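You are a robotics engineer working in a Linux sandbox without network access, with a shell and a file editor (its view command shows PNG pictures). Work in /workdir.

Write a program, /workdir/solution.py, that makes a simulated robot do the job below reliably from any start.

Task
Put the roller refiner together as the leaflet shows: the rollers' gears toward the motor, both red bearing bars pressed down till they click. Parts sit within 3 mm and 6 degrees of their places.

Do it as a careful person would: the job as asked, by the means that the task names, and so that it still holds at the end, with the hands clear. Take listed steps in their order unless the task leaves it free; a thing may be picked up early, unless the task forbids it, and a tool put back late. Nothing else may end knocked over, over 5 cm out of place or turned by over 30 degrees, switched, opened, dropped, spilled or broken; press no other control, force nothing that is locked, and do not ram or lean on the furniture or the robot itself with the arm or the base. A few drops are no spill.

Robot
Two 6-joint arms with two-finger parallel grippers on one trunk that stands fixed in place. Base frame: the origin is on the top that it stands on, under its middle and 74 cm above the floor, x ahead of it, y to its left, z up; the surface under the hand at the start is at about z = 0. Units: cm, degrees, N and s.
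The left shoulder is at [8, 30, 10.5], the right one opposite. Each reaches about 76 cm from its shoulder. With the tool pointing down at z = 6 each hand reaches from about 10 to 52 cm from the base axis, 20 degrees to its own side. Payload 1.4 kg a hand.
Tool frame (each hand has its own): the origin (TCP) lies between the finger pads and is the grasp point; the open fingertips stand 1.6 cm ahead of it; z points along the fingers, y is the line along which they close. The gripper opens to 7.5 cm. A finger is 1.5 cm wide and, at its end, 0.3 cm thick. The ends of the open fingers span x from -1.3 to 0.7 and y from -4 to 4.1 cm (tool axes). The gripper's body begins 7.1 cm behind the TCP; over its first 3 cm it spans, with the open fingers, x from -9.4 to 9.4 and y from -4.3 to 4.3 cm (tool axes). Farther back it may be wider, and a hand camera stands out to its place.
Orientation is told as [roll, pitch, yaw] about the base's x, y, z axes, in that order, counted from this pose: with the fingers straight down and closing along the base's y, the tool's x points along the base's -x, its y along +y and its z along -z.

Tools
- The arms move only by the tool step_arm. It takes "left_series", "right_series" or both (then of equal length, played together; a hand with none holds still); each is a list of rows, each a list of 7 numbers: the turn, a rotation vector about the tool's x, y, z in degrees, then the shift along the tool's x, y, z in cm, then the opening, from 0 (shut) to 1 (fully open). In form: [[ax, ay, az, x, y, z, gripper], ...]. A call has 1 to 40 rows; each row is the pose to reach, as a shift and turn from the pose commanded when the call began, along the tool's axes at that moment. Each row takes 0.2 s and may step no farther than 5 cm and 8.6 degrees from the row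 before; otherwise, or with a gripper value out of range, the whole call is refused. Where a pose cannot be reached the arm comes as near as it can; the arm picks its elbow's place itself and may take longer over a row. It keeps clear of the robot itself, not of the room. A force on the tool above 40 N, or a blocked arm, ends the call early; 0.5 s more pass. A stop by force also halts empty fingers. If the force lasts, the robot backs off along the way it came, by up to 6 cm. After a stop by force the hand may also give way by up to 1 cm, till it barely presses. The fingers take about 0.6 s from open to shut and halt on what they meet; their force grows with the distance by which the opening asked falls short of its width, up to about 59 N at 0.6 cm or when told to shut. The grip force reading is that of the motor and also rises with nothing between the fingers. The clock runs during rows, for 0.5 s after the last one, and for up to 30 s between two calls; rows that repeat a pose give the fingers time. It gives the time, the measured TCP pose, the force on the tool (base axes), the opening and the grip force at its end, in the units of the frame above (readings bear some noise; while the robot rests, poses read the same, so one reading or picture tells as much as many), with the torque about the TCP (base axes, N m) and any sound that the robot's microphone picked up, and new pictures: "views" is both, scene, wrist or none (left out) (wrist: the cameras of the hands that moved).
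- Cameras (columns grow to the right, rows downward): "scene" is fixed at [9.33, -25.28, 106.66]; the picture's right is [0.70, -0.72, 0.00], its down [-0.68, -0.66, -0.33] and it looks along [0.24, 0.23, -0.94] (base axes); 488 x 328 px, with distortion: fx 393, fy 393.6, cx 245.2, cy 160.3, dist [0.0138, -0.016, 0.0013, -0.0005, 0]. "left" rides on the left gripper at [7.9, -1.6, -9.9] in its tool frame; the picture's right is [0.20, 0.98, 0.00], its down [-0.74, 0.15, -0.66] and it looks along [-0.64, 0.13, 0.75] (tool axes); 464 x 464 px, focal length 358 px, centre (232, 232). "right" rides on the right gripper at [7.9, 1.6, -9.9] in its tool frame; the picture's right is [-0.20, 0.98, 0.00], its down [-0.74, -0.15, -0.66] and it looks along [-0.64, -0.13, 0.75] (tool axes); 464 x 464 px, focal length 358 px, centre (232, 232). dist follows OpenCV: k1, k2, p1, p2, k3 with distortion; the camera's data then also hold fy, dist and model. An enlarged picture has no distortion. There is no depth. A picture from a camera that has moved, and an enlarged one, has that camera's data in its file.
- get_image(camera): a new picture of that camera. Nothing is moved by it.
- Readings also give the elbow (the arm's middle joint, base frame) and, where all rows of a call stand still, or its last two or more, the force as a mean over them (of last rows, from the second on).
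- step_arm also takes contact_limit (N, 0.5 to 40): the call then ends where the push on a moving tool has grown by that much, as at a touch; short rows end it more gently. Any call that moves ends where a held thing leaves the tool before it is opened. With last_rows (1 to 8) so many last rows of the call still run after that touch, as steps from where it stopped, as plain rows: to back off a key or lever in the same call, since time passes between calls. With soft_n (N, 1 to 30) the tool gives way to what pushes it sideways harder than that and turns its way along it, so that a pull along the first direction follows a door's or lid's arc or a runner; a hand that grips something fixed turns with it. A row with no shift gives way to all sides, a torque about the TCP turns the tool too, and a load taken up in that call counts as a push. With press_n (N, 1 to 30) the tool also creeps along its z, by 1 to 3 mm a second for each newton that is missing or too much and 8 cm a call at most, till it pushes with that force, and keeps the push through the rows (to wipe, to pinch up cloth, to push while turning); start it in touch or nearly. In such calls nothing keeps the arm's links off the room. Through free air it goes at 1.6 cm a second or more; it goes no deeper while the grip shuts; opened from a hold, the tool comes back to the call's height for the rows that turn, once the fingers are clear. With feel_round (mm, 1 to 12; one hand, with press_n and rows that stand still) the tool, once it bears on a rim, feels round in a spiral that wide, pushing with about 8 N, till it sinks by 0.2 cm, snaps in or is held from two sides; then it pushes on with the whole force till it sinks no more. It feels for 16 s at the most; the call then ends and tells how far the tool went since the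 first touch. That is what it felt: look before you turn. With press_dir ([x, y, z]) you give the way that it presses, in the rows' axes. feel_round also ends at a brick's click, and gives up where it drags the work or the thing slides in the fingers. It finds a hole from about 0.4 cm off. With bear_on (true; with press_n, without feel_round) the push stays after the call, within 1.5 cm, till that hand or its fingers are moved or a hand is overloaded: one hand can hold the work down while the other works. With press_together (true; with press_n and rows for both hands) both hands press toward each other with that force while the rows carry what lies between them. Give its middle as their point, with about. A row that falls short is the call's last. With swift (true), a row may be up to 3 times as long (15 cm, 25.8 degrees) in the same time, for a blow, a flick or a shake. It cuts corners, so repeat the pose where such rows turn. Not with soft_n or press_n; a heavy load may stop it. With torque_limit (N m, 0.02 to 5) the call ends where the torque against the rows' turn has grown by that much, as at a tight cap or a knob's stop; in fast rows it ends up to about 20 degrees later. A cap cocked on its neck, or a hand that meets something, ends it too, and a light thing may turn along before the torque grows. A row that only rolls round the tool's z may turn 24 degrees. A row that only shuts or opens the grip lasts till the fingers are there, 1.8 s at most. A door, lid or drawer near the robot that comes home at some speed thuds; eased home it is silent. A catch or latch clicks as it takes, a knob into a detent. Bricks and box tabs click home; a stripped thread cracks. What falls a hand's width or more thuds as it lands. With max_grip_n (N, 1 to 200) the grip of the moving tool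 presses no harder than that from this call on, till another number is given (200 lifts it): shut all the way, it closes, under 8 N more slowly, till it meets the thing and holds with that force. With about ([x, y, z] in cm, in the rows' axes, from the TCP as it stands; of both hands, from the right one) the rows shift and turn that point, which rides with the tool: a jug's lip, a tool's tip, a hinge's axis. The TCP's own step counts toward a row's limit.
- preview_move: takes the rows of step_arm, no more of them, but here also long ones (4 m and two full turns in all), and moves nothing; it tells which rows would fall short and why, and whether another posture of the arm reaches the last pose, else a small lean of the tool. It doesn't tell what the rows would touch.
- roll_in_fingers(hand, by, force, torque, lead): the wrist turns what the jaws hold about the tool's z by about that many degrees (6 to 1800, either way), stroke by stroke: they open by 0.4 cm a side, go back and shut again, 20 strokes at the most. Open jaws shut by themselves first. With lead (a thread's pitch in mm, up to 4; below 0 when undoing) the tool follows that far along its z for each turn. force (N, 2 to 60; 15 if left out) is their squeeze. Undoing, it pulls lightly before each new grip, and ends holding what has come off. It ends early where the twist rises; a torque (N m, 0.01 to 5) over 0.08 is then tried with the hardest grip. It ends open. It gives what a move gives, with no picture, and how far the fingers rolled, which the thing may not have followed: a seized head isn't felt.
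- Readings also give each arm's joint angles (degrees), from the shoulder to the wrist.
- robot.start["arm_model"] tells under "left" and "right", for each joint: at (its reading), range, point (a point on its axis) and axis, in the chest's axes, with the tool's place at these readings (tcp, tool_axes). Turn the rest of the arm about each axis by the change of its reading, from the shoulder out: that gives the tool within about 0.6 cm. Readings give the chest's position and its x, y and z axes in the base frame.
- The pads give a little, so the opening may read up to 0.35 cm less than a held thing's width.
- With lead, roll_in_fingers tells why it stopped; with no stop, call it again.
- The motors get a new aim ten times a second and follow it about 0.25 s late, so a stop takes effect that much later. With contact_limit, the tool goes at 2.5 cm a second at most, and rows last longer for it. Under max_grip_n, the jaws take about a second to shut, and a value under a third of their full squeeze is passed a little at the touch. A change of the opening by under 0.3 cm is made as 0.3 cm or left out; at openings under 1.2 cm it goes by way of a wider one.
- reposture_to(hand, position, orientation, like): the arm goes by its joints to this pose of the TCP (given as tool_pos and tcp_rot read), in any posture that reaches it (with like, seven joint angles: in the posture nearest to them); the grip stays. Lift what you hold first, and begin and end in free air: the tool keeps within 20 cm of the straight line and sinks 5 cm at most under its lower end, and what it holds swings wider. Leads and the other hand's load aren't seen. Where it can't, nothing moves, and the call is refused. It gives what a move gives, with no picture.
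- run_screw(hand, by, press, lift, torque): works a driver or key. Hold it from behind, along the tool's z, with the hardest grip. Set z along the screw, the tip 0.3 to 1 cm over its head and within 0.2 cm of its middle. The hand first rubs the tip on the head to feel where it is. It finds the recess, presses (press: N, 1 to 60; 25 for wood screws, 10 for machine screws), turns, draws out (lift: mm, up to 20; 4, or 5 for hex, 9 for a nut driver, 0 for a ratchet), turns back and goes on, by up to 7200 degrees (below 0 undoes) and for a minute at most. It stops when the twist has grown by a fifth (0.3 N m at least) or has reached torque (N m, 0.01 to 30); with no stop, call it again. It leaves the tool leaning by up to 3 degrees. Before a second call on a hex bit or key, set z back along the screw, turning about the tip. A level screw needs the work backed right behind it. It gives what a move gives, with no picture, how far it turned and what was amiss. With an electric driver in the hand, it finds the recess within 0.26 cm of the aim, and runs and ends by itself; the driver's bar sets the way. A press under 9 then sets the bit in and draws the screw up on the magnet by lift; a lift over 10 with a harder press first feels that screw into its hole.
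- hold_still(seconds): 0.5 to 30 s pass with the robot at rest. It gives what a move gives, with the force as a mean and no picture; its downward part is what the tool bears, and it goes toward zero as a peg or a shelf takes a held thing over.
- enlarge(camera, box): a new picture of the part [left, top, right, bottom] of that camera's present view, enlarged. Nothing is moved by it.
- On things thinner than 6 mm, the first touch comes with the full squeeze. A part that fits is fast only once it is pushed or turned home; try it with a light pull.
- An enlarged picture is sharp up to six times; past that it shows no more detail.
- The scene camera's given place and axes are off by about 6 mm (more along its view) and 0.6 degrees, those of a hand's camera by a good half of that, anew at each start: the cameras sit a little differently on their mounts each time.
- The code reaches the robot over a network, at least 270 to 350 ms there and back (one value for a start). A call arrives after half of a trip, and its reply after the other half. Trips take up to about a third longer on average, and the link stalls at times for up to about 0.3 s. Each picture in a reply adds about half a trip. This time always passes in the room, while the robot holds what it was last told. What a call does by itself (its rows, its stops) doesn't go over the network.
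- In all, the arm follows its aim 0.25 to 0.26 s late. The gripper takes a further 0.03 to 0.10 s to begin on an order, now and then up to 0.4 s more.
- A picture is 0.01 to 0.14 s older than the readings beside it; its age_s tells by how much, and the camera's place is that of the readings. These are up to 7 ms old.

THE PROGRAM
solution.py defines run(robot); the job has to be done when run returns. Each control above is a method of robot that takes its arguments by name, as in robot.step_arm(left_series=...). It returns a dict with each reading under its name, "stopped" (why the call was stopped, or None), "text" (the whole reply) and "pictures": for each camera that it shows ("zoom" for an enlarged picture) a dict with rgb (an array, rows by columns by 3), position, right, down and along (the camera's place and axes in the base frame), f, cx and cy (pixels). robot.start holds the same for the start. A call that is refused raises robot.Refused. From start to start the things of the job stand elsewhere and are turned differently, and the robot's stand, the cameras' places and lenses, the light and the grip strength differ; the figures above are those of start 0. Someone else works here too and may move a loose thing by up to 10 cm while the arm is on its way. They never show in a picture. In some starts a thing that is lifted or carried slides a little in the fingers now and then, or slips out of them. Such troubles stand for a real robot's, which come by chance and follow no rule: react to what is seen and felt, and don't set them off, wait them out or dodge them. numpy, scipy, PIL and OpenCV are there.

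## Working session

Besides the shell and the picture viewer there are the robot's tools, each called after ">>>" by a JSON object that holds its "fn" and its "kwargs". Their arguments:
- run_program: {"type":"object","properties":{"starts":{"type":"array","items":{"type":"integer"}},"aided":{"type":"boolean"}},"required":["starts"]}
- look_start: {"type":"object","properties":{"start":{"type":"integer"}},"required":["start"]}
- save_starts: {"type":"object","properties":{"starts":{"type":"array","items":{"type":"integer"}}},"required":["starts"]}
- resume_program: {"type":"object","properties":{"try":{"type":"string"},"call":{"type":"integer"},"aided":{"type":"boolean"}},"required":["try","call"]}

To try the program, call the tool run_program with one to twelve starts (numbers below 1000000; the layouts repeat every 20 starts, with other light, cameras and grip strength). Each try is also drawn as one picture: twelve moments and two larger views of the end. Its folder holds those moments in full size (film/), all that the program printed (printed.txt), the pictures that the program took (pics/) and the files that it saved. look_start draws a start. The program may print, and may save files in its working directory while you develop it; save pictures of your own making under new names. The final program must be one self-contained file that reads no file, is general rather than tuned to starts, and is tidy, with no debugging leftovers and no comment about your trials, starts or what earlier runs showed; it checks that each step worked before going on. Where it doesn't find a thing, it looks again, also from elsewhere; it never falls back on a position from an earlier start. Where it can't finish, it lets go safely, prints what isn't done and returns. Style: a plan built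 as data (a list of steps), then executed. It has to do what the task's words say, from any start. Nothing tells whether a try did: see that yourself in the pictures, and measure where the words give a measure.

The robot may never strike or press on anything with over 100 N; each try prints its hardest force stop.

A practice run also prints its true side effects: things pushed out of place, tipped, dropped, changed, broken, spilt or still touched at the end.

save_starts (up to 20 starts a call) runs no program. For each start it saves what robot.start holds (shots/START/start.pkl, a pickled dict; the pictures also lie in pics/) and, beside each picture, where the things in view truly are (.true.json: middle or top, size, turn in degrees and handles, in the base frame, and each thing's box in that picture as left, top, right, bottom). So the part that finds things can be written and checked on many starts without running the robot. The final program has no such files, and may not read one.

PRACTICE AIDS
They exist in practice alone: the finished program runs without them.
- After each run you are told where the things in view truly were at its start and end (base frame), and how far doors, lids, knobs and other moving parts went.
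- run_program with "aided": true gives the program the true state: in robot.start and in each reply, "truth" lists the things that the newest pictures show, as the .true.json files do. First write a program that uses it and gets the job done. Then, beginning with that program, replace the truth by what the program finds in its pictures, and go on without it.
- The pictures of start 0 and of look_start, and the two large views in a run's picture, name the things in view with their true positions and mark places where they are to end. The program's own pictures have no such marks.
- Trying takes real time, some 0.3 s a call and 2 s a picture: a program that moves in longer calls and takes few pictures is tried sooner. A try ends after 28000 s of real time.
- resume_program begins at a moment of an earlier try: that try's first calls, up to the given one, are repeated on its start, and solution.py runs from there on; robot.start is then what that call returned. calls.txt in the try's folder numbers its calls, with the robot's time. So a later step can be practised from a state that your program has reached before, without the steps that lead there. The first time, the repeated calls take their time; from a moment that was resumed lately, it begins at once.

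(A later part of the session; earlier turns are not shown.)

```bash
cd /workdir; ls; ls dev dev/src; wc -l dev/src/*
```

```text
big
dev
pics
py
runs
shots
solution.py
start0
tmp
tr
dev:
__pycache__
build.py
collect.py
data.py
devrun.py
events.py
fake.py
fitpar.py
geo.py
kin.py
main.py
main_old.py
models.py
mv.py
par.json
show.py
slides.py
solution_dev.py
src
src_ctx5
src_ctx6
src_ctx7a
sub.py
wrap.py

dev/src:
10_geometry.py
20_models.py
30_arm.py
40_vision.py
50_calibration.py
55_parts.py
60_cell.py
65_survey.py
70_planner.py
80_skills.py
90_plan.py
  221 dev/src/10_geometry.py
  136 dev/src/20_models.py
  225 dev/src/30_arm.py
  302 dev/src/40_vision.py
   78 dev/src/50_calibration.py
  152 dev/src/55_parts.py
  240 dev/src/60_cell.py
  157 dev/src/65_survey.py
  184 dev/src/70_planner.py
  291 dev/src/80_skills.py
   51 dev/src/90_plan.py
 2037 total
```

```bash
cd /workdir; cat dev/devrun.py; cat dev/solution_dev.py; cat py; cat tr
```

```text
"""dev instrumentation: runs main with a trace (trace.txt) and records of the fits (log.pkl)"""
import sys,time,traceback,functools,builtins,pickle
import numpy as np, wrap
np.set_printoptions(precision=2,suppress=True,linewidth=220)
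def shapes(m):
    d={k:v for k,v in vars(m).items() if isinstance(v,m.Shape)};d.update({k:v.shape for k,v in vars(m).items() if isinstance(v,m.Kind)});d['F-1']=m.FINGERS[-1];d['F1']=m.FINGERS[1];return d
def run(robot,m,body=None):
    r=wrap.Logger(robot);tr=open('trace.txt','w');recs=[];N={id(v):k for k,v in shapes(m).items()};state={'depth':0}
    def say(*a):builtins.print(f'[{len(r.log)-1}]',*a,file=tr,flush=True)
    def both(*a):builtins.print(*a);say('##',*a)
    m.print=both
    pic=m.Cell.picture
    def picture(c,arm):
        v=pic(c,arm);v.index=len(r.log)-1;state['cell']=c;return v
    m.Cell.picture=picture
    track=m.track;last=[]
    def track2(views,shape,T,freedom,others=(),reach=8,**k):
        f=track(views,shape,T,freedom,others,reach,**k);last.append((f,views,shape,T,others));return f
    m.track=track2
    def rec(tag,f,views,shape,T,others):
        recs.append(dict(tag=tag,views=[(v.index,v.arm.name,v.camera,v.arm.mount,v.opening,[(N[id(s)],P) for s,P in v.blinds],v.slip) for v in views],shape=N[id(shape)],guess=T,pose=f.pose,score=f.score,worth=f.worth,others=[(N[id(s)],P) for s,P in others]))
        cam=views[0].camera if views else np.eye(4);d=m.carry(f.pose,[shape.middle])[0]-m.carry(T,[shape.middle])[0]
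        say(f'   fit#{len(recs)-1} {tag} {N[id(shape)]} score {f.score:.2f}/{f.weakest:.2f} worth {f.worth:.1f} moved',d,m.turn_of(f.pose@m.inv(T)).round(1))
    def fitted(name):
        g=getattr(m,name)
        def h(*a,**k):
            top=state['depth']==0;state['depth']+=1
            if top:last.clear()
            out=None
            try:out=g(*a,**k);return out
            finally:
                state['depth']-=1
                if top and last:
                    same=[x for x in last if x[0] is out] or [max(last,key=lambda x:x[0].worth)];b=same[0];rec(name,b[0],b[1],b[2],last[0][3],b[4])
        setattr(m,name,h)
    for n in('sight_refiner','sight_part','refit','gauge','recognise'):fitted(n)
    def mover(name):
        g=getattr(m.Arm,name)
        def h(a,T,*x,**k):
            d0=m.apart(a.tool(),T)[0];top=not state.get('in');state['in']=True;n0=len(r.log)
            try:g(a,T,*x,**k)
            finally:
                if top:state['in']=False;say(f'  {a.name[0]} {name}{len(r.log)-n0} {d0:.2f} to',T[:3,3],'err',a.tool()[:3,3]-T[:3,3],f'{m.apart(a.tool(),T)[1]:.2f}deg F',a.force.round(),*(['sag',a.sag] if name=='settle' else []))
        setattr(m.Arm,name,h)
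    mover('approach');mover('settle')
    NAMES={'roller':'refiner roller','bar':'bearing bar','hopper':'feed hopper','pan':'drip pan','chute':'take-off chute'}
    def truth_of(kind,p):
        c=state['cell'];L=r.log[-1][2].get('truth',[])
        R=state['R']=[t for t in L if t['name']=='roller refiner'] or state.get('R');P=[t for t in L if t['name']==NAMES[kind.name]]
        if not R or not P:return ''
        Tr=m.shift(*R[0]['centre'][:2])@m.spin(2,R[0]['yaw']+90)@m.shift(-3.1,.6,.9);f=lambda t:m.carry(m.inv(Tr),[t['centre']])[0]
        t=min(P,key=lambda t:m.norm(f(t)-p));return f"true {f(t)} yaw {t['yaw']-R[0]['yaw']:.0f} tilt {t['tilt']}"
    g0=m.gauge
    def gauge(c,part,views,T):
        f=g0(c,part,views,T);P=m.inv(c.refiner)@f.pose;p=m.carry(P,[part.kind.shape.middle])[0]
        say('      at',p,f'yaw {np.degrees(np.arctan2(P[1,0],P[0,0])):.1f} up',np.degrees(P[2,:2]).round(1),truth_of(part.kind,p));return f
    m.gauge=gauge
    g1=m.refit;KIND={id(v.shape):v for v in vars(m).values() if isinstance(v,m.Kind)}
    def refit(views,shape,*a):
        top=state['depth']==0;f=g1(views,shape,*a)
        if top:
            P=m.inv(state['cell'].refiner)@f.pose;p=m.carry(P,[shape.middle])[0];h=m.carry(m.inv(views[0].tool)@f.pose,[shape.middle])[0]
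            say('      at',p,f'yaw {np.degrees(np.arctan2(P[1,0],P[0,0])):.1f} up',np.degrees(P[2,:2]).round(1),truth_of(KIND[id(shape)],p),'inhand',h)
        return f
    m.refit=refit
    def traced(obj,name,fmt):
        g=getattr(obj,name)
        def h(*a,**k):
            t=time.process_time();out=g(*a,**k);say(name,fmt(out,*a),f'{time.process_time()-t:.1f}s');return out
        setattr(obj,name,h)
    traced(m.Cell,'travel',lambda o,c,a,q:f'{a.name} to {a.tool(q)[:3,3]} qerr {a.q-q}')
    traced(m.Cell,'watch',lambda o,c,a,*x:f'{len(o)} camera {(c.other(a).tool()@c.other(a).mount)[:3,3]-c.refiner[:3,3]} own {(a.tool()@a.mount)[:3,3]-c.refiner[:3,3]}')
    traced(m.Arm,'set_jaws',lambda o,a,w:f'{a.name} {w:.2f} -> {a.opening:.2f}')
    traced(m,'plan_pick',lambda o,*a:f'{o.cost:.1f} {o.arm.name} g{(o.part.kind.grips+o.part.kind.more_grips).index(o.grip)} open {o.site.stance(o.arm,o.grip).opening:.1f} part {o.part.pose[:3,3]}' if o.arm else 'none')
    traced(m.Arm,'push',lambda o,a,f:f'{a.name} {f} clicks {a.clicks} at {a.tool()[:3,3]} lean {np.degrees(np.arccos(-a.tool()[2,2])):.0f}')
    traced(m,'sits',lambda o,c,p,*a:f'{p.kind.name} {o}')
    traced(m,'spot',lambda o,c,p,*a:f'{p.kind.name} {o is not None and o[:3,3]}')
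    traced(m,'set_down',lambda o,*a:'')
    traced(m,'hand_over',lambda o,c,g,me:f'{g.name} cost {me.cost:.1f}')
    try:(body or m.run)(r)
    except Exception:both(traceback.format_exc())
    finally:
        c=state.get('cell')
        r.save(recs=recs,cell=c and dict(refiner=c.refiner,leaflet=(N[id(c.leaflet[0])],c.leaflet[1]),arms=[(a.offset,a.base_error,a.mount) for a in c.arms]))
import sys;sys.path.insert(0,'/workdir/dev')
import main, devrun
def run(robot):
    devrun.run(robot, main)
#!/bin/bash
cd /workdir; python3 dev/build.py; PYTHONPATH=$PYTHONPATH:/workdir/dev OMP_NUM_THREADS=1 OPENBLAS_NUM_THREADS=1 exec python3 "$@"
#!/bin/bash
# tr RUN [from-pattern] : trace after the survey
f=$(ls -d /workdir/runs/$1*|head -1); awk -v p="${2:-Step: set the pan}" '$0~p{on=1} on' $f/trace.txt | sed -e 's/  */ /g' -e 's/\[ /[/g' -e 's/ \]/]/g' -e 's/sight_//' -e 's/score/s/' -e 's/worth/w/' | cut -c1-${3:-170}
```

```bash
cd /workdir; cat dev/src/10_geometry.py dev/src/20_models.py
```

```text
"""Puts the roller refiner together with two arms and their hand cameras.

Every part has a model of convex solids. Parts are found by fitting the models'
edges to the pictures, and each grasp and each insertion is steered by what the
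hand's own camera sees. Lengths are in cm and angles in degrees; a pose is a
4 x 4 matrix.
"""
import collections
import contextlib
import copy
import functools
import itertools
from dataclasses import dataclass

import cv2
import numpy as np
from scipy.linalg import eigvalsh
from scipy.optimize import least_squares
from scipy.sparse.csgraph import dijkstra
from scipy.spatial import ConvexHull
from scipy.spatial.distance import cdist
from scipy.spatial.transform import Rotation

X, Y, Z = 0, 1, 2
norm = np.linalg.norm


class Setback(Exception):
    """Something didn't go as planned; the step may be tried again."""


class NoWay(Setback):
    """An arm finds no free way to a posture."""


# ---------------------------------------------------------------- geometry

def unit(v):
    return v / (norm(v, axis=-1, keepdims=True) + 1e-12)


def pose(R=np.eye(3), p=(0, 0, 0)):
    R, p = np.asarray(R), np.asarray(p)
    T = np.zeros(np.broadcast_shapes(R.shape[:-2], p.shape[:-1]) + (4, 4))
    T[..., :3, :3], T[..., :3, 3], T[..., 3, 3] = R, p, 1
    return T


def shift(x=0.0, y=0.0, z=0.0):
    return pose(p=np.stack(np.broadcast_arrays(x, y, z), axis=-1))


def spin(axis, degrees):
    angle = np.radians(degrees)
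    T = np.zeros(np.shape(angle) + (4, 4))
    i, j = (axis + 1) % 3, (axis + 2) % 3
    T[..., axis, axis] = T[..., 3, 3] = 1
    T[..., i, i] = T[..., j, j] = np.cos(angle)
    T[..., j, i], T[..., i, j] = np.sin(angle), -np.sin(angle)
    return T


def inv(T):
    R = np.swapaxes(T[..., :3, :3], -1, -2)
    return pose(R, -(R @ T[..., :3, 3:])[..., 0])


def carry(T, points):
    """Points (n x 3) of a frame, as seen from outside it."""
    return np.asarray(points) @ np.swapaxes(T[..., :3, :3], -1, -2) + T[..., None, :3, 3]


def turn(vector):
    return Rotation.from_rotvec(vector, degrees=True).as_matrix()


def turn_of(T):
    return Rotation.from_matrix(T[..., :3, :3]).as_rotvec(degrees=True)


def nudge(T, step, centre):
    """T, turned by step[:3] about a centre and shifted by step[3:]."""
    R = turn(step[:3])
    return pose(R, centre - R @ centre + step[3:]) @ T


def apart(A, B, point=(0, 0, 0)):
    """Distance (at a point of the frame) and angle between two poses."""
    distance = norm(carry(A, [point]) - carry(B, [point]), axis=-1)[..., 0]
    return distance, norm(turn_of(inv(A) @ B), axis=-1)


def between(A, B, fractions):
    fractions = np.asarray(fractions, float)[:, None]
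    return pose(A[:3, :3] @ turn(fractions * turn_of(inv(A) @ B)),
                A[:3, 3] + fractions * (B[:3, 3] - A[:3, 3]))


def box(x, y, z):
    return np.array(list(itertools.product(x, y, z)), float)


def prism(axis, span, outline):
    return np.array([np.insert(np.array(p, float), axis, s) for s in span for p in outline])


def circle(centre, radius, sides):
    angle = (np.arange(sides) + 0.5) * 2 * np.pi / sides
    radius *= (1 + 1 / np.cos(np.pi / sides)) / 2
    return centre + radius * np.c_[np.cos(angle), np.sin(angle)]


def lathe(axis, centre, profile, sides):
    return np.vstack([prism(axis, [s], circle(centre, r, sides)) for s, r in profile])


def rounded(x, y, radius, steps=4, inset=0.0):
    """Outline of a rectangle with round corners."""
    gap, outline = inset + radius, []
    for k, (i, j) in enumerate([(1, 1), (0, 1), (0, 0), (1, 0)]):
        angle = (k + np.linspace(0, 1, steps)) * np.pi / 2
        centre = (x[i] + gap * (1 - 2 * i), y[j] + gap * (1 - 2 * j))
        outline += list(centre + radius * np.c_[np.cos(angle), np.sin(angle)])
    return outline


class Shape:
    """A union of convex solids, with sample points along the edges that can show.

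    solids: (corners, paint); marks: (outline, normal, paint), drawn on a face.
    """

    def __init__(self, solids, marks=(), gap=0.2):
        self.solids = [corners for corners, _ in solids]
        planes, edges = [], []
        for corners, paint in solids:
            hull = ConvexHull(corners)
            eq = hull.equations
            face = np.argmax(np.abs(eq[:, None] - eq[None]).sum(2) < 1e-4, axis=1)
            planes.append(eq[np.unique(face)])
            for f, neighbours in enumerate(hull.neighbors):
                for k, g in enumerate(neighbours):
                    if f < g and face[f] != face[g]:
                        a, b = corners[np.delete(hull.simplices[f], k)]
                        edges.append((a, b, eq[f, :3], eq[g, :3], paint, False))
        for outline, normal, paint in marks:
            edges += [(a, b, normal, normal, paint, True)
                      for a, b in zip(outline, np.roll(outline, 1, axis=0))]
        self.planes = np.vstack(planes).astype(np.float32)
        self.first = np.cumsum([0] + [len(p) for p in planes[:-1]])
        self.corners = np.vstack(self.solids)
        self.middle = (self.corners.min(0) + self.corners.max(0)) / 2
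        self.half = np.ptp(self.corners, axis=0) / 2
        self.radius = norm(self.corners - self.middle, axis=1).max()
        self._sample(*map(np.array, zip(*edges)), gap)

    def _sample(self, a, b, n1, n2, paint, mark, gap):
        length = norm(b - a, axis=1)
        count = np.maximum(np.round(length / gap), 1).astype(int)
        edge = np.repeat(np.arange(len(a)), count)
        t = (np.arange(len(edge)) - (np.cumsum(count) - count)[edge] + 0.5) / count[edge]
        a, b, n1, n2, paint, mark = (v[edge] for v in (a, b, n1, n2, paint, mark))
        points, along = a + (b - a) * t[:, None], unit(b - a)
        # An edge that is flush with another solid, or buried in it, doesn't show.
        side, flat = np.cross(along, n1), (n1 * n2).sum(1) > 0.8
        buried = sum(self.distance(points + 0.03 * (np.cos(w) * n1 + np.sin(w) * side)) < 0
                     for w in (np.arange(12) + 0.5) * np.pi / 6)
        bare = (self.distance(points + 0.02 * n1) > 0) & (self.distance(points + 0.02 * n2) > 0)
        keep = mark | np.where(buried == 6, bare & flat, buried < 11)
        self.points, self.along, self.n1, self.n2 = points[keep], along[keep], n1[keep], n2[keep]
        self.paint, self.sharp, self.hollow = paint[keep], (mark | ~flat)[keep], (buried > 6)[keep]
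        self.length = (length / count)[edge][keep]

    def spaced(self, gap):
        """Edge points, thinned out to about one in each cube of that size."""
        return self.points[np.unique(np.round(self.points / gap), axis=0, return_index=True)[1]]

    def distance(self, points, within=np.inf):
        """How far points lie outside at least (below 0: inside); rough beyond `within`."""
        result = (np.abs(points - self.middle) - self.half).max(-1)
        near = result < within
        if near.any():
            d = points[near].astype(np.float32) @ self.planes[:, :3].T + self.planes[:, 3]
            result[near] = np.maximum.reduceat(d, self.first, axis=1).min(1)
        return result

    def hides(self, eye, points, grow=-0.004):
        """Which points the shape, grown by a margin, hides from an eye."""
        length, ray, centre = norm(points - eye, axis=1), unit(points - eye), self.middle - eye
        near = centre @ centre - (ray @ centre) ** 2 < (self.radius + grow) ** 2
        hidden = np.zeros(len(points), bool)
        if near.any():
            rate = ray[near].astype(np.float32) @ self.planes[:, :3].T
            rate[rate == 0] = 1e-9
            t = (grow - self.planes[:, :3] @ eye - self.planes[:, 3]).astype(np.float32) / rate
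            enter = np.maximum.reduceat(np.where(rate < 0, t, 0), self.first, axis=1)
            leave = np.minimum.reduceat(np.where(rate > 0, t, 1e9), self.first, axis=1)
            hidden[near] = ((enter < leave) & (enter < length[near, None] - 0.06)).any(1)
        return hidden

    def edges_seen(self, eye, most):
        """The edge points that show from an eye, which are on a rim, and the length for each."""
        front1 = ((eye - self.points) * self.n1).sum(1) > 0
        front2 = ((eye - self.points) * self.n2).sum(1) > 0
        rim = (front1 != front2) & ~self.hollow
        k = np.flatnonzero(rim | (self.hollow & (front1 | front2)) | (self.sharp & front1 & front2))
        stride = 1 + len(k) // most
        k = k[::stride][~self.hides(eye, self.points[k[::stride]])]
        return k, rim[k], stride * self.length[k]


def clearance(first, second, within=1.0):
    """The least gap between two lists of (shape, pose), up to `within`."""
    gap = within
    for (a, A), (b, B) in itertools.product(first, second):
        T = inv(B) @ A
        if b.distance(carry(T, [a.middle]), 0)[0] < a.radius + within:
            gap = min(gap, b.distance(carry(T, a.points), gap).min(),
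                      a.distance(carry(inv(T), b.points), gap).min())
    return gap


# ------------------------------------------------------------------ models

WALL_X, WALL_TOP, SLOT_PITCH, PIN_TOP = 4.4, 8.0, 4.1, 10.6
BOARD_TOP, LEAFLET_LEAN = 0.9, 27


def refiner_shape():
    """Origin under the middle roller on the board's top, x toward the motor."""
    px, py = (-5.96, 12.2), (-11.28, 10.04)
    solids = [(np.vstack([prism(Z, (0.68, 1.15), rounded(px, py, 0.35)),
                          prism(Z, (0.53, 1.3), rounded(px, py, 0.2, inset=0.15))]), "cream")]
    solids += [(lathe(Z, foot, [(0, 0.95), (0.53, 0.95)], 12), "black")
               for foot in itertools.product((-5.17, 11.41), (-10.49, 9.25))]
    for x in (-WALL_X, WALL_X):
        span = (x - 0.39, x + 0.39)
        solids += [(box(span, (-6.8, 6.8), (1.3, 5.05)), "cream"),
                   (box(span, (-10.2, -6.8), (1.3, 4.58)), "cream")]
        for a, b in ((-6.8, -4.71), (-3.49, -0.61), (0.61, 3.49), (4.71, 6.8)):
            solids.append((prism(X, span, [(a, 5.05), (b, 5.05), (b, 7.7), (b - 0.29, WALL_TOP),
                                           (a + 0.29, WALL_TOP), (a, 7.7)]), "cream"))
        for y, foot, top in ((SLOT_PITCH / 2, WALL_TOP, PIN_TOP), (-9.2, 4.58, 6.4)):
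            solids.append((lathe(Z, (x, y), [(foot, 0.245), (top - 0.3, 0.245), (top, 0.1)], 12),
                           "steel"))
    solids += [(box((-2, 2), (y - 0.24, y + 0.24), (1.3, 2)), "cream") for y in (-9.2, 9.2)]
    motor = [prism(Z, (2.28 - 0.9 * np.sin(a), 6.93 + 0.9 * np.sin(a)),
                   rounded((6.6, 11.81), (-6.23, 6.23), 0.9 * np.cos(a) + 0.01,
                           inset=0.9 * (1 - np.cos(a)))) for a in np.radians([0, 30, 60, 90])]
    solids += [(np.vstack(motor), "cream"),
               (lathe(Z, (9.2, -4), [(7.83, 0.67), (8.25, 0.67)], 20), "green"),
               (lathe(X, (0, 2.56), [(5, 0.84), (6.6, 0.84)], 20), "brass")]
    marks = [(prism(Z, [7.84], [(7.8, y - 0.15), (10.6, y - 0.15), (10.6, y + 0.15),
                                (7.8, y + 0.15)]), (0, 0, 1), "black")
             for y in -0.95 + 0.8 * np.arange(7)]
    marks.append((prism(X, [-4.81], [(-4.49, 1.92), (4.49, 1.92), (4.49, 4.45), (-4.49, 4.45)]),
                  (-1, 0, 0), "navy"))
    return Shape(solids, marks)


def board_shape():
    """The kit's board with its stands, rails and posts, in the refiner's frame."""
    solids = [(box((-11.7, 16.3), (-39, 37), (-4, 0)), "green")]
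    for x, y, side in itertools.product((2.95, 11.75), (17.5, 24.5, 31.5), (-1, 1)):
        solids.append((prism(X, (x - 0.4, x + 0.4), [(y, 0), (y + 1.4 * side, 0), (y, 2.3),
                             (y + 1.4 * side, 3.5), (y + side, 3.5)]), "grey"))
    solids += [(box((x + 0.42 * side, x + 0.9 * side), (-31.2, -20.2), (0, 1)), "grey")
               for x in (-2.7, -7.7) for side in (-1, 1)]
    solids += [(lathe(Z, (x, -32.5), [(0, 0.5), (1.85, 0.5), (2.9, 0.2)], 8), "black")
               for x in (3.9, 12.7)]
    return Shape(solids, gap=0.4)


def pan_shape():
    outer = rounded((-8.5, 8.5), (-3.67, 3.67), 0.36, 3)
    inner = rounded((-8.5, 8.5), (-3.67, 3.67), 0.26, 3, inset=0.1)
    walls = [(prism(Z, (0, 1.6), [outer[k - 1], outer[k], inner[k], inner[k - 1]]), "steel")
             for k in range(len(outer))]
    return Shape([(prism(Z, (0, 0.06), inner), "steel")] + walls)


def roller_shape():
    """Along x, with the gear toward +x."""
    return Shape([(lathe(X, (0, 0), [(-3.8, 1.9), (-3.7, 2), (3.7, 2), (3.8, 1.9)], 40), "steel"),
                  (lathe(X, (0, 0), [(-5.73, 0.55), (5.07, 0.55)], 20), "steel"),
                  (lathe(X, (0, 0), [(5.07, 2.07), (5.86, 2.07)], 40), "brass")])


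def bar_shape():
    """Along x, with the origin on the underside and the tongues toward -z."""
    solids = [(box((-6.8, 6.8), (-0.6, 0.6), (0, 1.1)), "red")]
    solids += [(np.vstack([box((x - 0.55, x + 0.55), (-0.38, 0.38), (0, -1.55)),
                           box((x - 0.4, x + 0.4), (-0.38, 0.38), (-1.8,))]), "red")
               for x in (-SLOT_PITCH, 0, SLOT_PITCH)]
    marks = [(prism(Z, [z], circle((x, 0), 0.35, 12)), (0, 0, up), "red")
             for x in (-SLOT_PITCH / 2, SLOT_PITCH / 2) for z, up in ((0, -1), (1.1, 1))]
    return Shape(solids, marks, gap=0.12)


def ears(low, high, paint):
    """The two bored ears of the hopper or the chute: solids and marks."""
    places = [(0, -WALL_X), (0, WALL_X)]
    return ([(lathe(Z, p, [(low, 0.65), (high, 0.65)], 20), paint) for p in places],
            [(prism(Z, [z], circle(p, 0.3, 12)), (0, 0, up), paint)
             for p in places for z, up in ((low, -1), (high, 1))])


def hopper_shape():
    solids, marks = ears(1.35, 2.28, "blue")
    end = [(-2.7, 4.2), (2.7, 4.2), (2.7, 2.62), (1.41, 0.05), (-1.41, 0.05), (-2.7, 2.62)]
    for s in (-1, 1):
        slope = [(2.7 * s, 2.62), (2.4 * s, 2.62), (1.11 * s, 0.05), (1.41 * s, 0.05)]
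        solids += [(corners, "blue") for corners in (
            prism(Y, (3.5 * s, 3.2 * s), end), prism(Y, (-3.5, 3.5), slope),
            box((2.7 * s, 2.4 * s), (-3.5, 3.5), (2.62, 4.2)),
            box((-0.39, 0.39), (3.5 * s, 4.05 * s), (1.44, 2.28)))]
    return Shape(solids, marks, gap=0.15)


def chute_shape():
    """Origin between the ears' undersides; it slopes down toward +x."""
    solids, marks = ears(0, 1.2, "steel")
    side = [(-2.18, 0.85), (-2.18, 2.71), (0.99, 2.72), (3.39, 0.44), (3.39, -1.34)]
    solids.append((prism(Y, (-3.55, 3.55), [(-2.9, 1.37), (3.39, -1.13), (3.39, -1.34),
                                            (-2.84, 1.2)]), "steel"))
    solids += [(prism(Y, (3.55 * s, 3.75 * s), side), "steel") for s in (-1, 1)]
    return Shape(solids, marks, gap=0.15)


def finger_shape(side):
    """The finger on that side of the tool's y, with its pad at y = 0."""
    sections = [box((back, front), (side * inner, side * outer), (z,))
                for z, front, back, inner, outer in (
                    (TIP, 0.57, -0.59, 0, 0.27), (-1.16, 0.58, -2.91, 0.06, 0.74),
                    (-3.62, 0.62, -5.22, 0.24, 1.75), (-4.95, 0.56, -7.62, 0.41, 2.36),
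                    (-5.25, 0.56, -9.26, 0.41, 2.36), (-6.24, 0.38, -9.26, 0.47, 2.51))]
    return Shape([(np.vstack(pair), "black") for pair in zip(sections, sections[1:])])


def palm_shape():
    """The gripper behind its fingers, with the camera of either hand."""
    return Shape([(box((-9.4, 0.5), (-4.5, 4.5), (-6.2, -8.5)), "black"),
                  (lathe(Z, (-4.4, 0), [(-8.5, 2.9), (-18, 2.9)], 12), "black"),
                  (box((-9.8, -7), (-1.5, 1.5), (-8.5, -11)), "black")], gap=0.5)


TIP, PAD, FULL_OPENING = 1.55, 0.5, 7.5
FINGERS = {side: finger_shape(side) for side in (-1, 1)}
PALM = palm_shape()
CAMERA = Shape([(box((6.6, 10.2), (-3.2, 3.2), (-8.9, -12.4)), "black"),
                (box((-2, 7), (-1.8, 1.8), (-10, -12.4)), "black")], gap=0.5)


def hand(tool, opening):
    """The (shape, pose) list of a hand; the fingers come first."""
    return ([(FINGERS[side], tool @ shift(y=side * opening / 2)) for side in (-1, 1)]
            + [(PALM, tool), (CAMERA, tool)])
```

```bash
cd /workdir; cat dev/src/30_arm.py
```

```text
# -------------------------------------------------------------------- arms

DOWN = np.diag([-1.0, 1, -1])
LOW = np.array([-145, -55, 25, -87, -75, -117.0])
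HIGH = np.array([145, 110, 160, 87, 75, 117.0])
HOME = np.array([0, 24.4, 75.9, 79.7, 0, 0])
# For each joint: how far friction keeps it from its aim, a dying shake that
# frees it, and its stiffness in N cm for each degree.
FRICTION = np.array([0.2, 0.6, 0.33, 0.28, 0.27, 0.22])
SHAKE = np.outer((-1) ** np.arange(10) * np.linspace(1, 0.1, 10), [0.4, 0.9, 0.6, 0.5, 0.5, 0.4])
STIFFNESS = np.radians([8000, 8000, 8000, 1000, 1000, 1000])
UPPER_ARM, FOREARM, WRIST, HAND = 26.4, (-6, 24.5), 7.405, (4.4, 0, 16.635)
LINKS = [(Z, (0, 0, 0)), (Y, (2, 0, 0)), (Y, (0, 0, UPPER_ARM)),
         (Y, (FOREARM[0], 0, FOREARM[1])), (X, (0, 0, WRIST)), (Z, (0, 0, 0))]
AXES = np.eye(3)[[axis for axis, _ in LINKS]]

# Balls that cover an arm: (frame, centre, radius). Frame 6 is the tool's; the
# finger's balls ride on the pad.
BALLS = ([(1, (0, 0, z), 5) for z in (7, 13.5, 20, 26.4)]
         + [(2, (-6, 0, z), 4.5) for z in (4, 11, 18, 24.5)]
         + [(3, (0, 0, 4), 4), (3, (-6, 0, WRIST), 4.7), (5, (0, 0, 1), 3.5), (5, (0, 0, 5.5), 3.5)]
         + [(6, (x, y, -7.6), 2.9) for x in (-6.8, -2) for y in (-2.4, 2.4)]
         + [(6, (-8.5, 0, -9.5), 2.3), (6, (0, 0, -11.3), 1.8), (6, (3.7, 0, -11), 2.2)]
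         + [(6, (8.4, y, -10.5), 2.2) for y in (-1.7, 1.7)])
FINGER_BALLS = [((0, 0.15, 0.8), 0.9), ((-1, 0.4, -1.2), 1.8), ((-1.2, 0.9, -4), 2),
                ((-3.8, 0.9, -4), 2), ((-1, 1.4, -6), 2), ((-4.4, 1.4, -6), 2), ((-7.8, 1.4, -6), 2)]


def frames(q):
    """The frames of the six links and the tool, from the arm's first axis."""
    T, result = np.eye(4), []
    for k, (axis, offset) in enumerate(LINKS):
        T = T @ shift(*offset) @ spin(axis, q[..., k])
        result.append(T)
    return np.stack(result + [T @ shift(*HAND)], axis=-3)


def joints(T):
    """The joint angles for tool poses; NaN where the arm is too short."""
    wrist = carry(T, [np.negative(HAND)])[..., 0, :]
    q1 = np.degrees(np.arctan2(wrist[..., Y], wrist[..., X]))
    local = spin(Z, -q1) @ T
    q5 = np.degrees(np.arcsin(np.clip(-local[..., Y, Z], -1, 1)))
    pitch = np.arctan2(local[..., X, Z], local[..., Z, Z]) % (2 * np.pi)
    rest = spin(X, -q5) @ spin(Y, -np.degrees(pitch)) @ local
    q6 = np.degrees(np.arctan2(rest[..., Y, X], rest[..., X, X]))
    out = np.hypot(wrist[..., X], wrist[..., Y]) - 2 - WRIST * np.sin(pitch)
    up = wrist[..., Z] - WRIST * np.cos(pitch)
    lower = np.hypot(*FOREARM)
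    cosine = (out ** 2 + up ** 2 - UPPER_ARM ** 2 - lower ** 2) / (2 * UPPER_ARM * lower)
    bend = np.arccos(np.where(np.abs(cosine) <= 1, cosine, np.nan))
    q2 = np.degrees(np.arctan2(out, up)
                    - np.arctan2(lower * np.sin(bend), UPPER_ARM + lower * np.cos(bend)))
    q3 = np.degrees(bend - np.arctan2(*FOREARM))
    return np.stack([q1, q2, q3, np.degrees(pitch) - q2 - q3, q5, q6], axis=-1)


def slack(q):
    """Degrees to the nearest joint limit, or to postures in which the arm would flip over."""
    pitch = np.radians(np.cumsum(q[..., 1:4], axis=-1))
    radius = 2 + np.sin(pitch) @ (UPPER_ARM, FOREARM[1], WRIST) + FOREARM[0] * np.cos(pitch[..., 1])
    return np.nan_to_num(np.minimum(np.minimum(q - LOW, HIGH - q).min(-1), 3 * (radius - 10)), nan=-99)


def camera_pose(picture):
    axes = np.c_[picture["right"], picture["down"], picture["along"]]
    return pose(Rotation.from_matrix(axes).as_matrix(), picture["position"])


class Arm:
    """One arm. Joint angles are as the motors read them; poses are as they truly are."""

    def __init__(self, robot, name):
        self.robot, self.name = robot, name
        self.side = 1 if name == "left" else -1
        self.base = shift(6, 30 * self.side, 10.5)
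        self.set_errors(np.zeros(6), np.zeros(3))
        self.load, self.hold, self.jaws, self.clicks = None, None, FULL_OPENING, 0
        self.take(robot.start)
        self.aim, self.goal, self.sag, self.way_out = self.read, self.q, np.zeros(6), None
        self.told_mount = inv(self.read) @ camera_pose(robot.start["pictures"][name])
        self.mount = self.told_mount

    def set_errors(self, offset, rest):
        """Joint offsets. The readings hide what they do to the tool's place at home, but for a rest."""
        self.offset = offset
        self.base_error = rest + (frames(HOME) - frames(HOME + offset))[-1, :3, 3]

    def take(self, reply):
        R = Rotation.from_euler("xyz", reply[self.name + "_tcp_rot"], degrees=True).as_matrix()
        self.read = pose(R @ DOWN, reply[self.name + "_tool_pos"])
        self.opening = reply[self.name + "_opening"]
        self.force = np.array(reply[self.name + "_wrist_force"])

    @property
    def q(self):
        return joints(inv(self.base) @ self.read)

    def frames(self, q):
        return shift(*self.base_error) @ self.base @ frames(q + self.offset)

    def tool(self, q=None):
        return self.frames(self.q if q is None else q)[..., -1, :, :]

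    def solve(self, T):
        return joints(inv(shift(*self.base_error) @ self.base) @ T) - self.offset

    def balls(self, q, opening=None):
        """Centres (for each posture) and radii of balls that cover the arm and its load."""
        half = (self.opening if opening is None else opening) / 2
        balls = BALLS + [(6, (x, side * (y + half), z), r)
                         for (x, y, z), r in FINGER_BALLS for side in (-1, 1)]
        if self.load:
            balls += [(6, p, 0.7) for p in carry(inv(self.hold.tool), self.load.kind.shape.spaced(1.5))]
        index, centres, radii = map(np.array, zip(*balls))
        T = self.frames(q)[..., index, :, :]
        return (T[..., :3, :3] @ centres[..., None])[..., 0] + T[..., :3, 3], radii

    def bearing(self, postures, point, force):
        """How far past postures the joints must aim for a point of the tool to bear down with a force."""
        links = self.frames(postures)
        levers = carry(links[..., -1, :, :], [point]) - links[..., :-1, :3, 3]
        axes = (links[..., :-1, :3, :3] @ AXES[..., None])[..., 0]
        return (np.cross(levers, (0, 0, -force)) * axes).sum(-1) / STIFFNESS

    def aims(self, postures):
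        """What to command for postures, so that the soft joints bear the load there."""
        if self.load:
            middle = carry(inv(self.hold.tool), [self.load.kind.shape.middle])[0]
            postures = postures + self.bearing(postures, middle, -self.load.kind.weight)
        return self.base @ frames(postures + self.sag)[..., -1, :, :]

    def resync(self, q):
        """Gives the arm an absolute aim, so that the rows count from a known pose."""
        self.aim, self.goal = self.aims(q), q
        angles = Rotation.from_matrix(self.aim[:3, :3] @ DOWN).as_euler("xyz", degrees=True)
        self.take(self.robot.reposture_to(hand=self.name, position=self.aim[:3, 3].tolist(),
                                          orientation=angles.tolist()))

    def follow(self, postures):
        """Commands one posture for each row; raises Setback where the arm was stopped."""
        self.send(self.aims(np.array(postures)))

    def send(self, aims):
        before = np.concatenate([[self.aim], aims[:-1]])
        counts = np.int32(np.max(np.array(apart(before, aims)) / [[4.5], [7.5]], axis=0)) + 1
        aims = np.concatenate([between(A, B, np.arange(1, n + 1) / n) for A, B, n in zip(before, aims, counts)])
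        for first in range(0, len(aims), 40):
            steps = inv(self.aim) @ aims[first:first + 40]
            rows = np.c_[turn_of(steps), steps[:, :3, 3], np.full(len(steps), self.jaws / FULL_OPENING)]
            reply = self.robot.step_arm(views="none", **{self.name + "_series": rows.tolist()})
            self.take(reply)
            self.clicks += any(line.startswith("heard") and ("snap" in line or "click" in line)
                               for line in reply["text"].splitlines())
            if reply["stopped"] or "out of reach" in reply["text"]:
                self.aim, self.goal = self.read, self.q
                raise Setback(f"the {self.name} arm was stopped: {reply['stopped'] or 'out of reach'}")
            self.aim = aims[first:first + 40][-1]

    def sweep(self, waypoints, speed=3.0):
        """Goes through postures on straight lines in joint space, easing in and out."""
        waypoints = np.vstack([self.goal, waypoints])
        dense = np.vstack([np.linspace(a, b, 60) for a, b in zip(waypoints, waypoints[1:])])
        tools = frames(dense)[:, -1]
        distance, angle = apart(tools[:-1], tools[1:])
        travelled = np.r_[0, np.cumsum(np.maximum(distance, angle / 2.2))]
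        marks = [0.0]
        while marks[-1] < travelled[-1]:
            marks.append(marks[-1] + min(speed, 0.7 + 0.6 * min(marks[-1], travelled[-1] - marks[-1])))
        self.goal = waypoints[-1]
        self.follow(np.stack([np.interp(marks[1:] or marks, travelled, q) for q in dense.T], axis=1))

    def approach(self, T, step=0.4):
        """Goes straight to a pose, leading each joint by what its friction takes."""
        start = self.tool(self.goal)
        distance, angle = apart(start, T)
        count = int(max(distance, angle / 3) / step) + 2
        path = self.solve(between(start, T, np.linspace(0, 1, count + 1)))
        if slack(path).min() < -2:
            raise Setback(f"the {self.name} arm doesn't reach there")
        self.goal = path[-1]
        self.follow(path[1:] + FRICTION * np.clip((path[-1] - path[0]) / 0.15, -1, 1))

    def settle(self, T, tolerance):
        """Brings the tool to a pose in free air, and learns how far the joints sag there."""
        self.approach(T, 0.6)
        for gain in (0.9, 0.7, 0.5, 0.4, 0.4):
            self.follow(self.goal + SHAKE)
            self.sag += gain * np.clip(self.goal - self.q, -4 * gain, 4 * gain)
            distance, angle = apart(self.tool(), T)
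            if norm((self.tool() - T)[:2, 3]) < tolerance and max(distance, angle / 3) < 2 * tolerance:
                return
            if gain < 0.7 and distance > 0.5 + tolerance:
                raise Setback(f"the {self.name} arm falls short")

    def relax(self):
        """Aims at where the arm is, so that it no longer pushes on anything."""
        self.sag, self.goal = np.zeros(6), self.q
        self.follow([self.goal] * 2)

    def push(self, force):
        """Builds up a downward force at the fingertips, and lets off again."""
        share = np.r_[np.minimum(np.arange(1, 16) / 12, 1), np.linspace(0.8, 0, 5)]
        self.follow(self.goal + np.outer(share, self.bearing(self.goal, (0, 0, TIP), force)))

    def withdraw(self):
        """Leaves a tight place by the way that was noted on going in, as far as the joints allow."""
        if self.way_out is not None:
            way = between(self.tool(self.goal), self.way_out, np.linspace(0, 1, 11))
            self.approach(way[np.cumprod(slack(self.solve(way[1:])) > -1).sum()], 0.8)
            self.way_out = None

    def set_jaws(self, opening):
        self.jaws = float(np.clip(opening, 0, FULL_OPENING))
        self.send(np.array([self.aim] * 3))

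    def grips(self, width):
        """Whether the shut fingers stand as they would on something of that width."""
        return max(width - 0.45, 0.08) < self.opening < width + 0.35

    def solids(self):
        """The (shape, pose) list of the hand and its load."""
        load = [(self.load.kind.shape, self.tool() @ inv(self.hold.tool))] if self.load else []
        return hand(self.tool(), self.opening) + load
```

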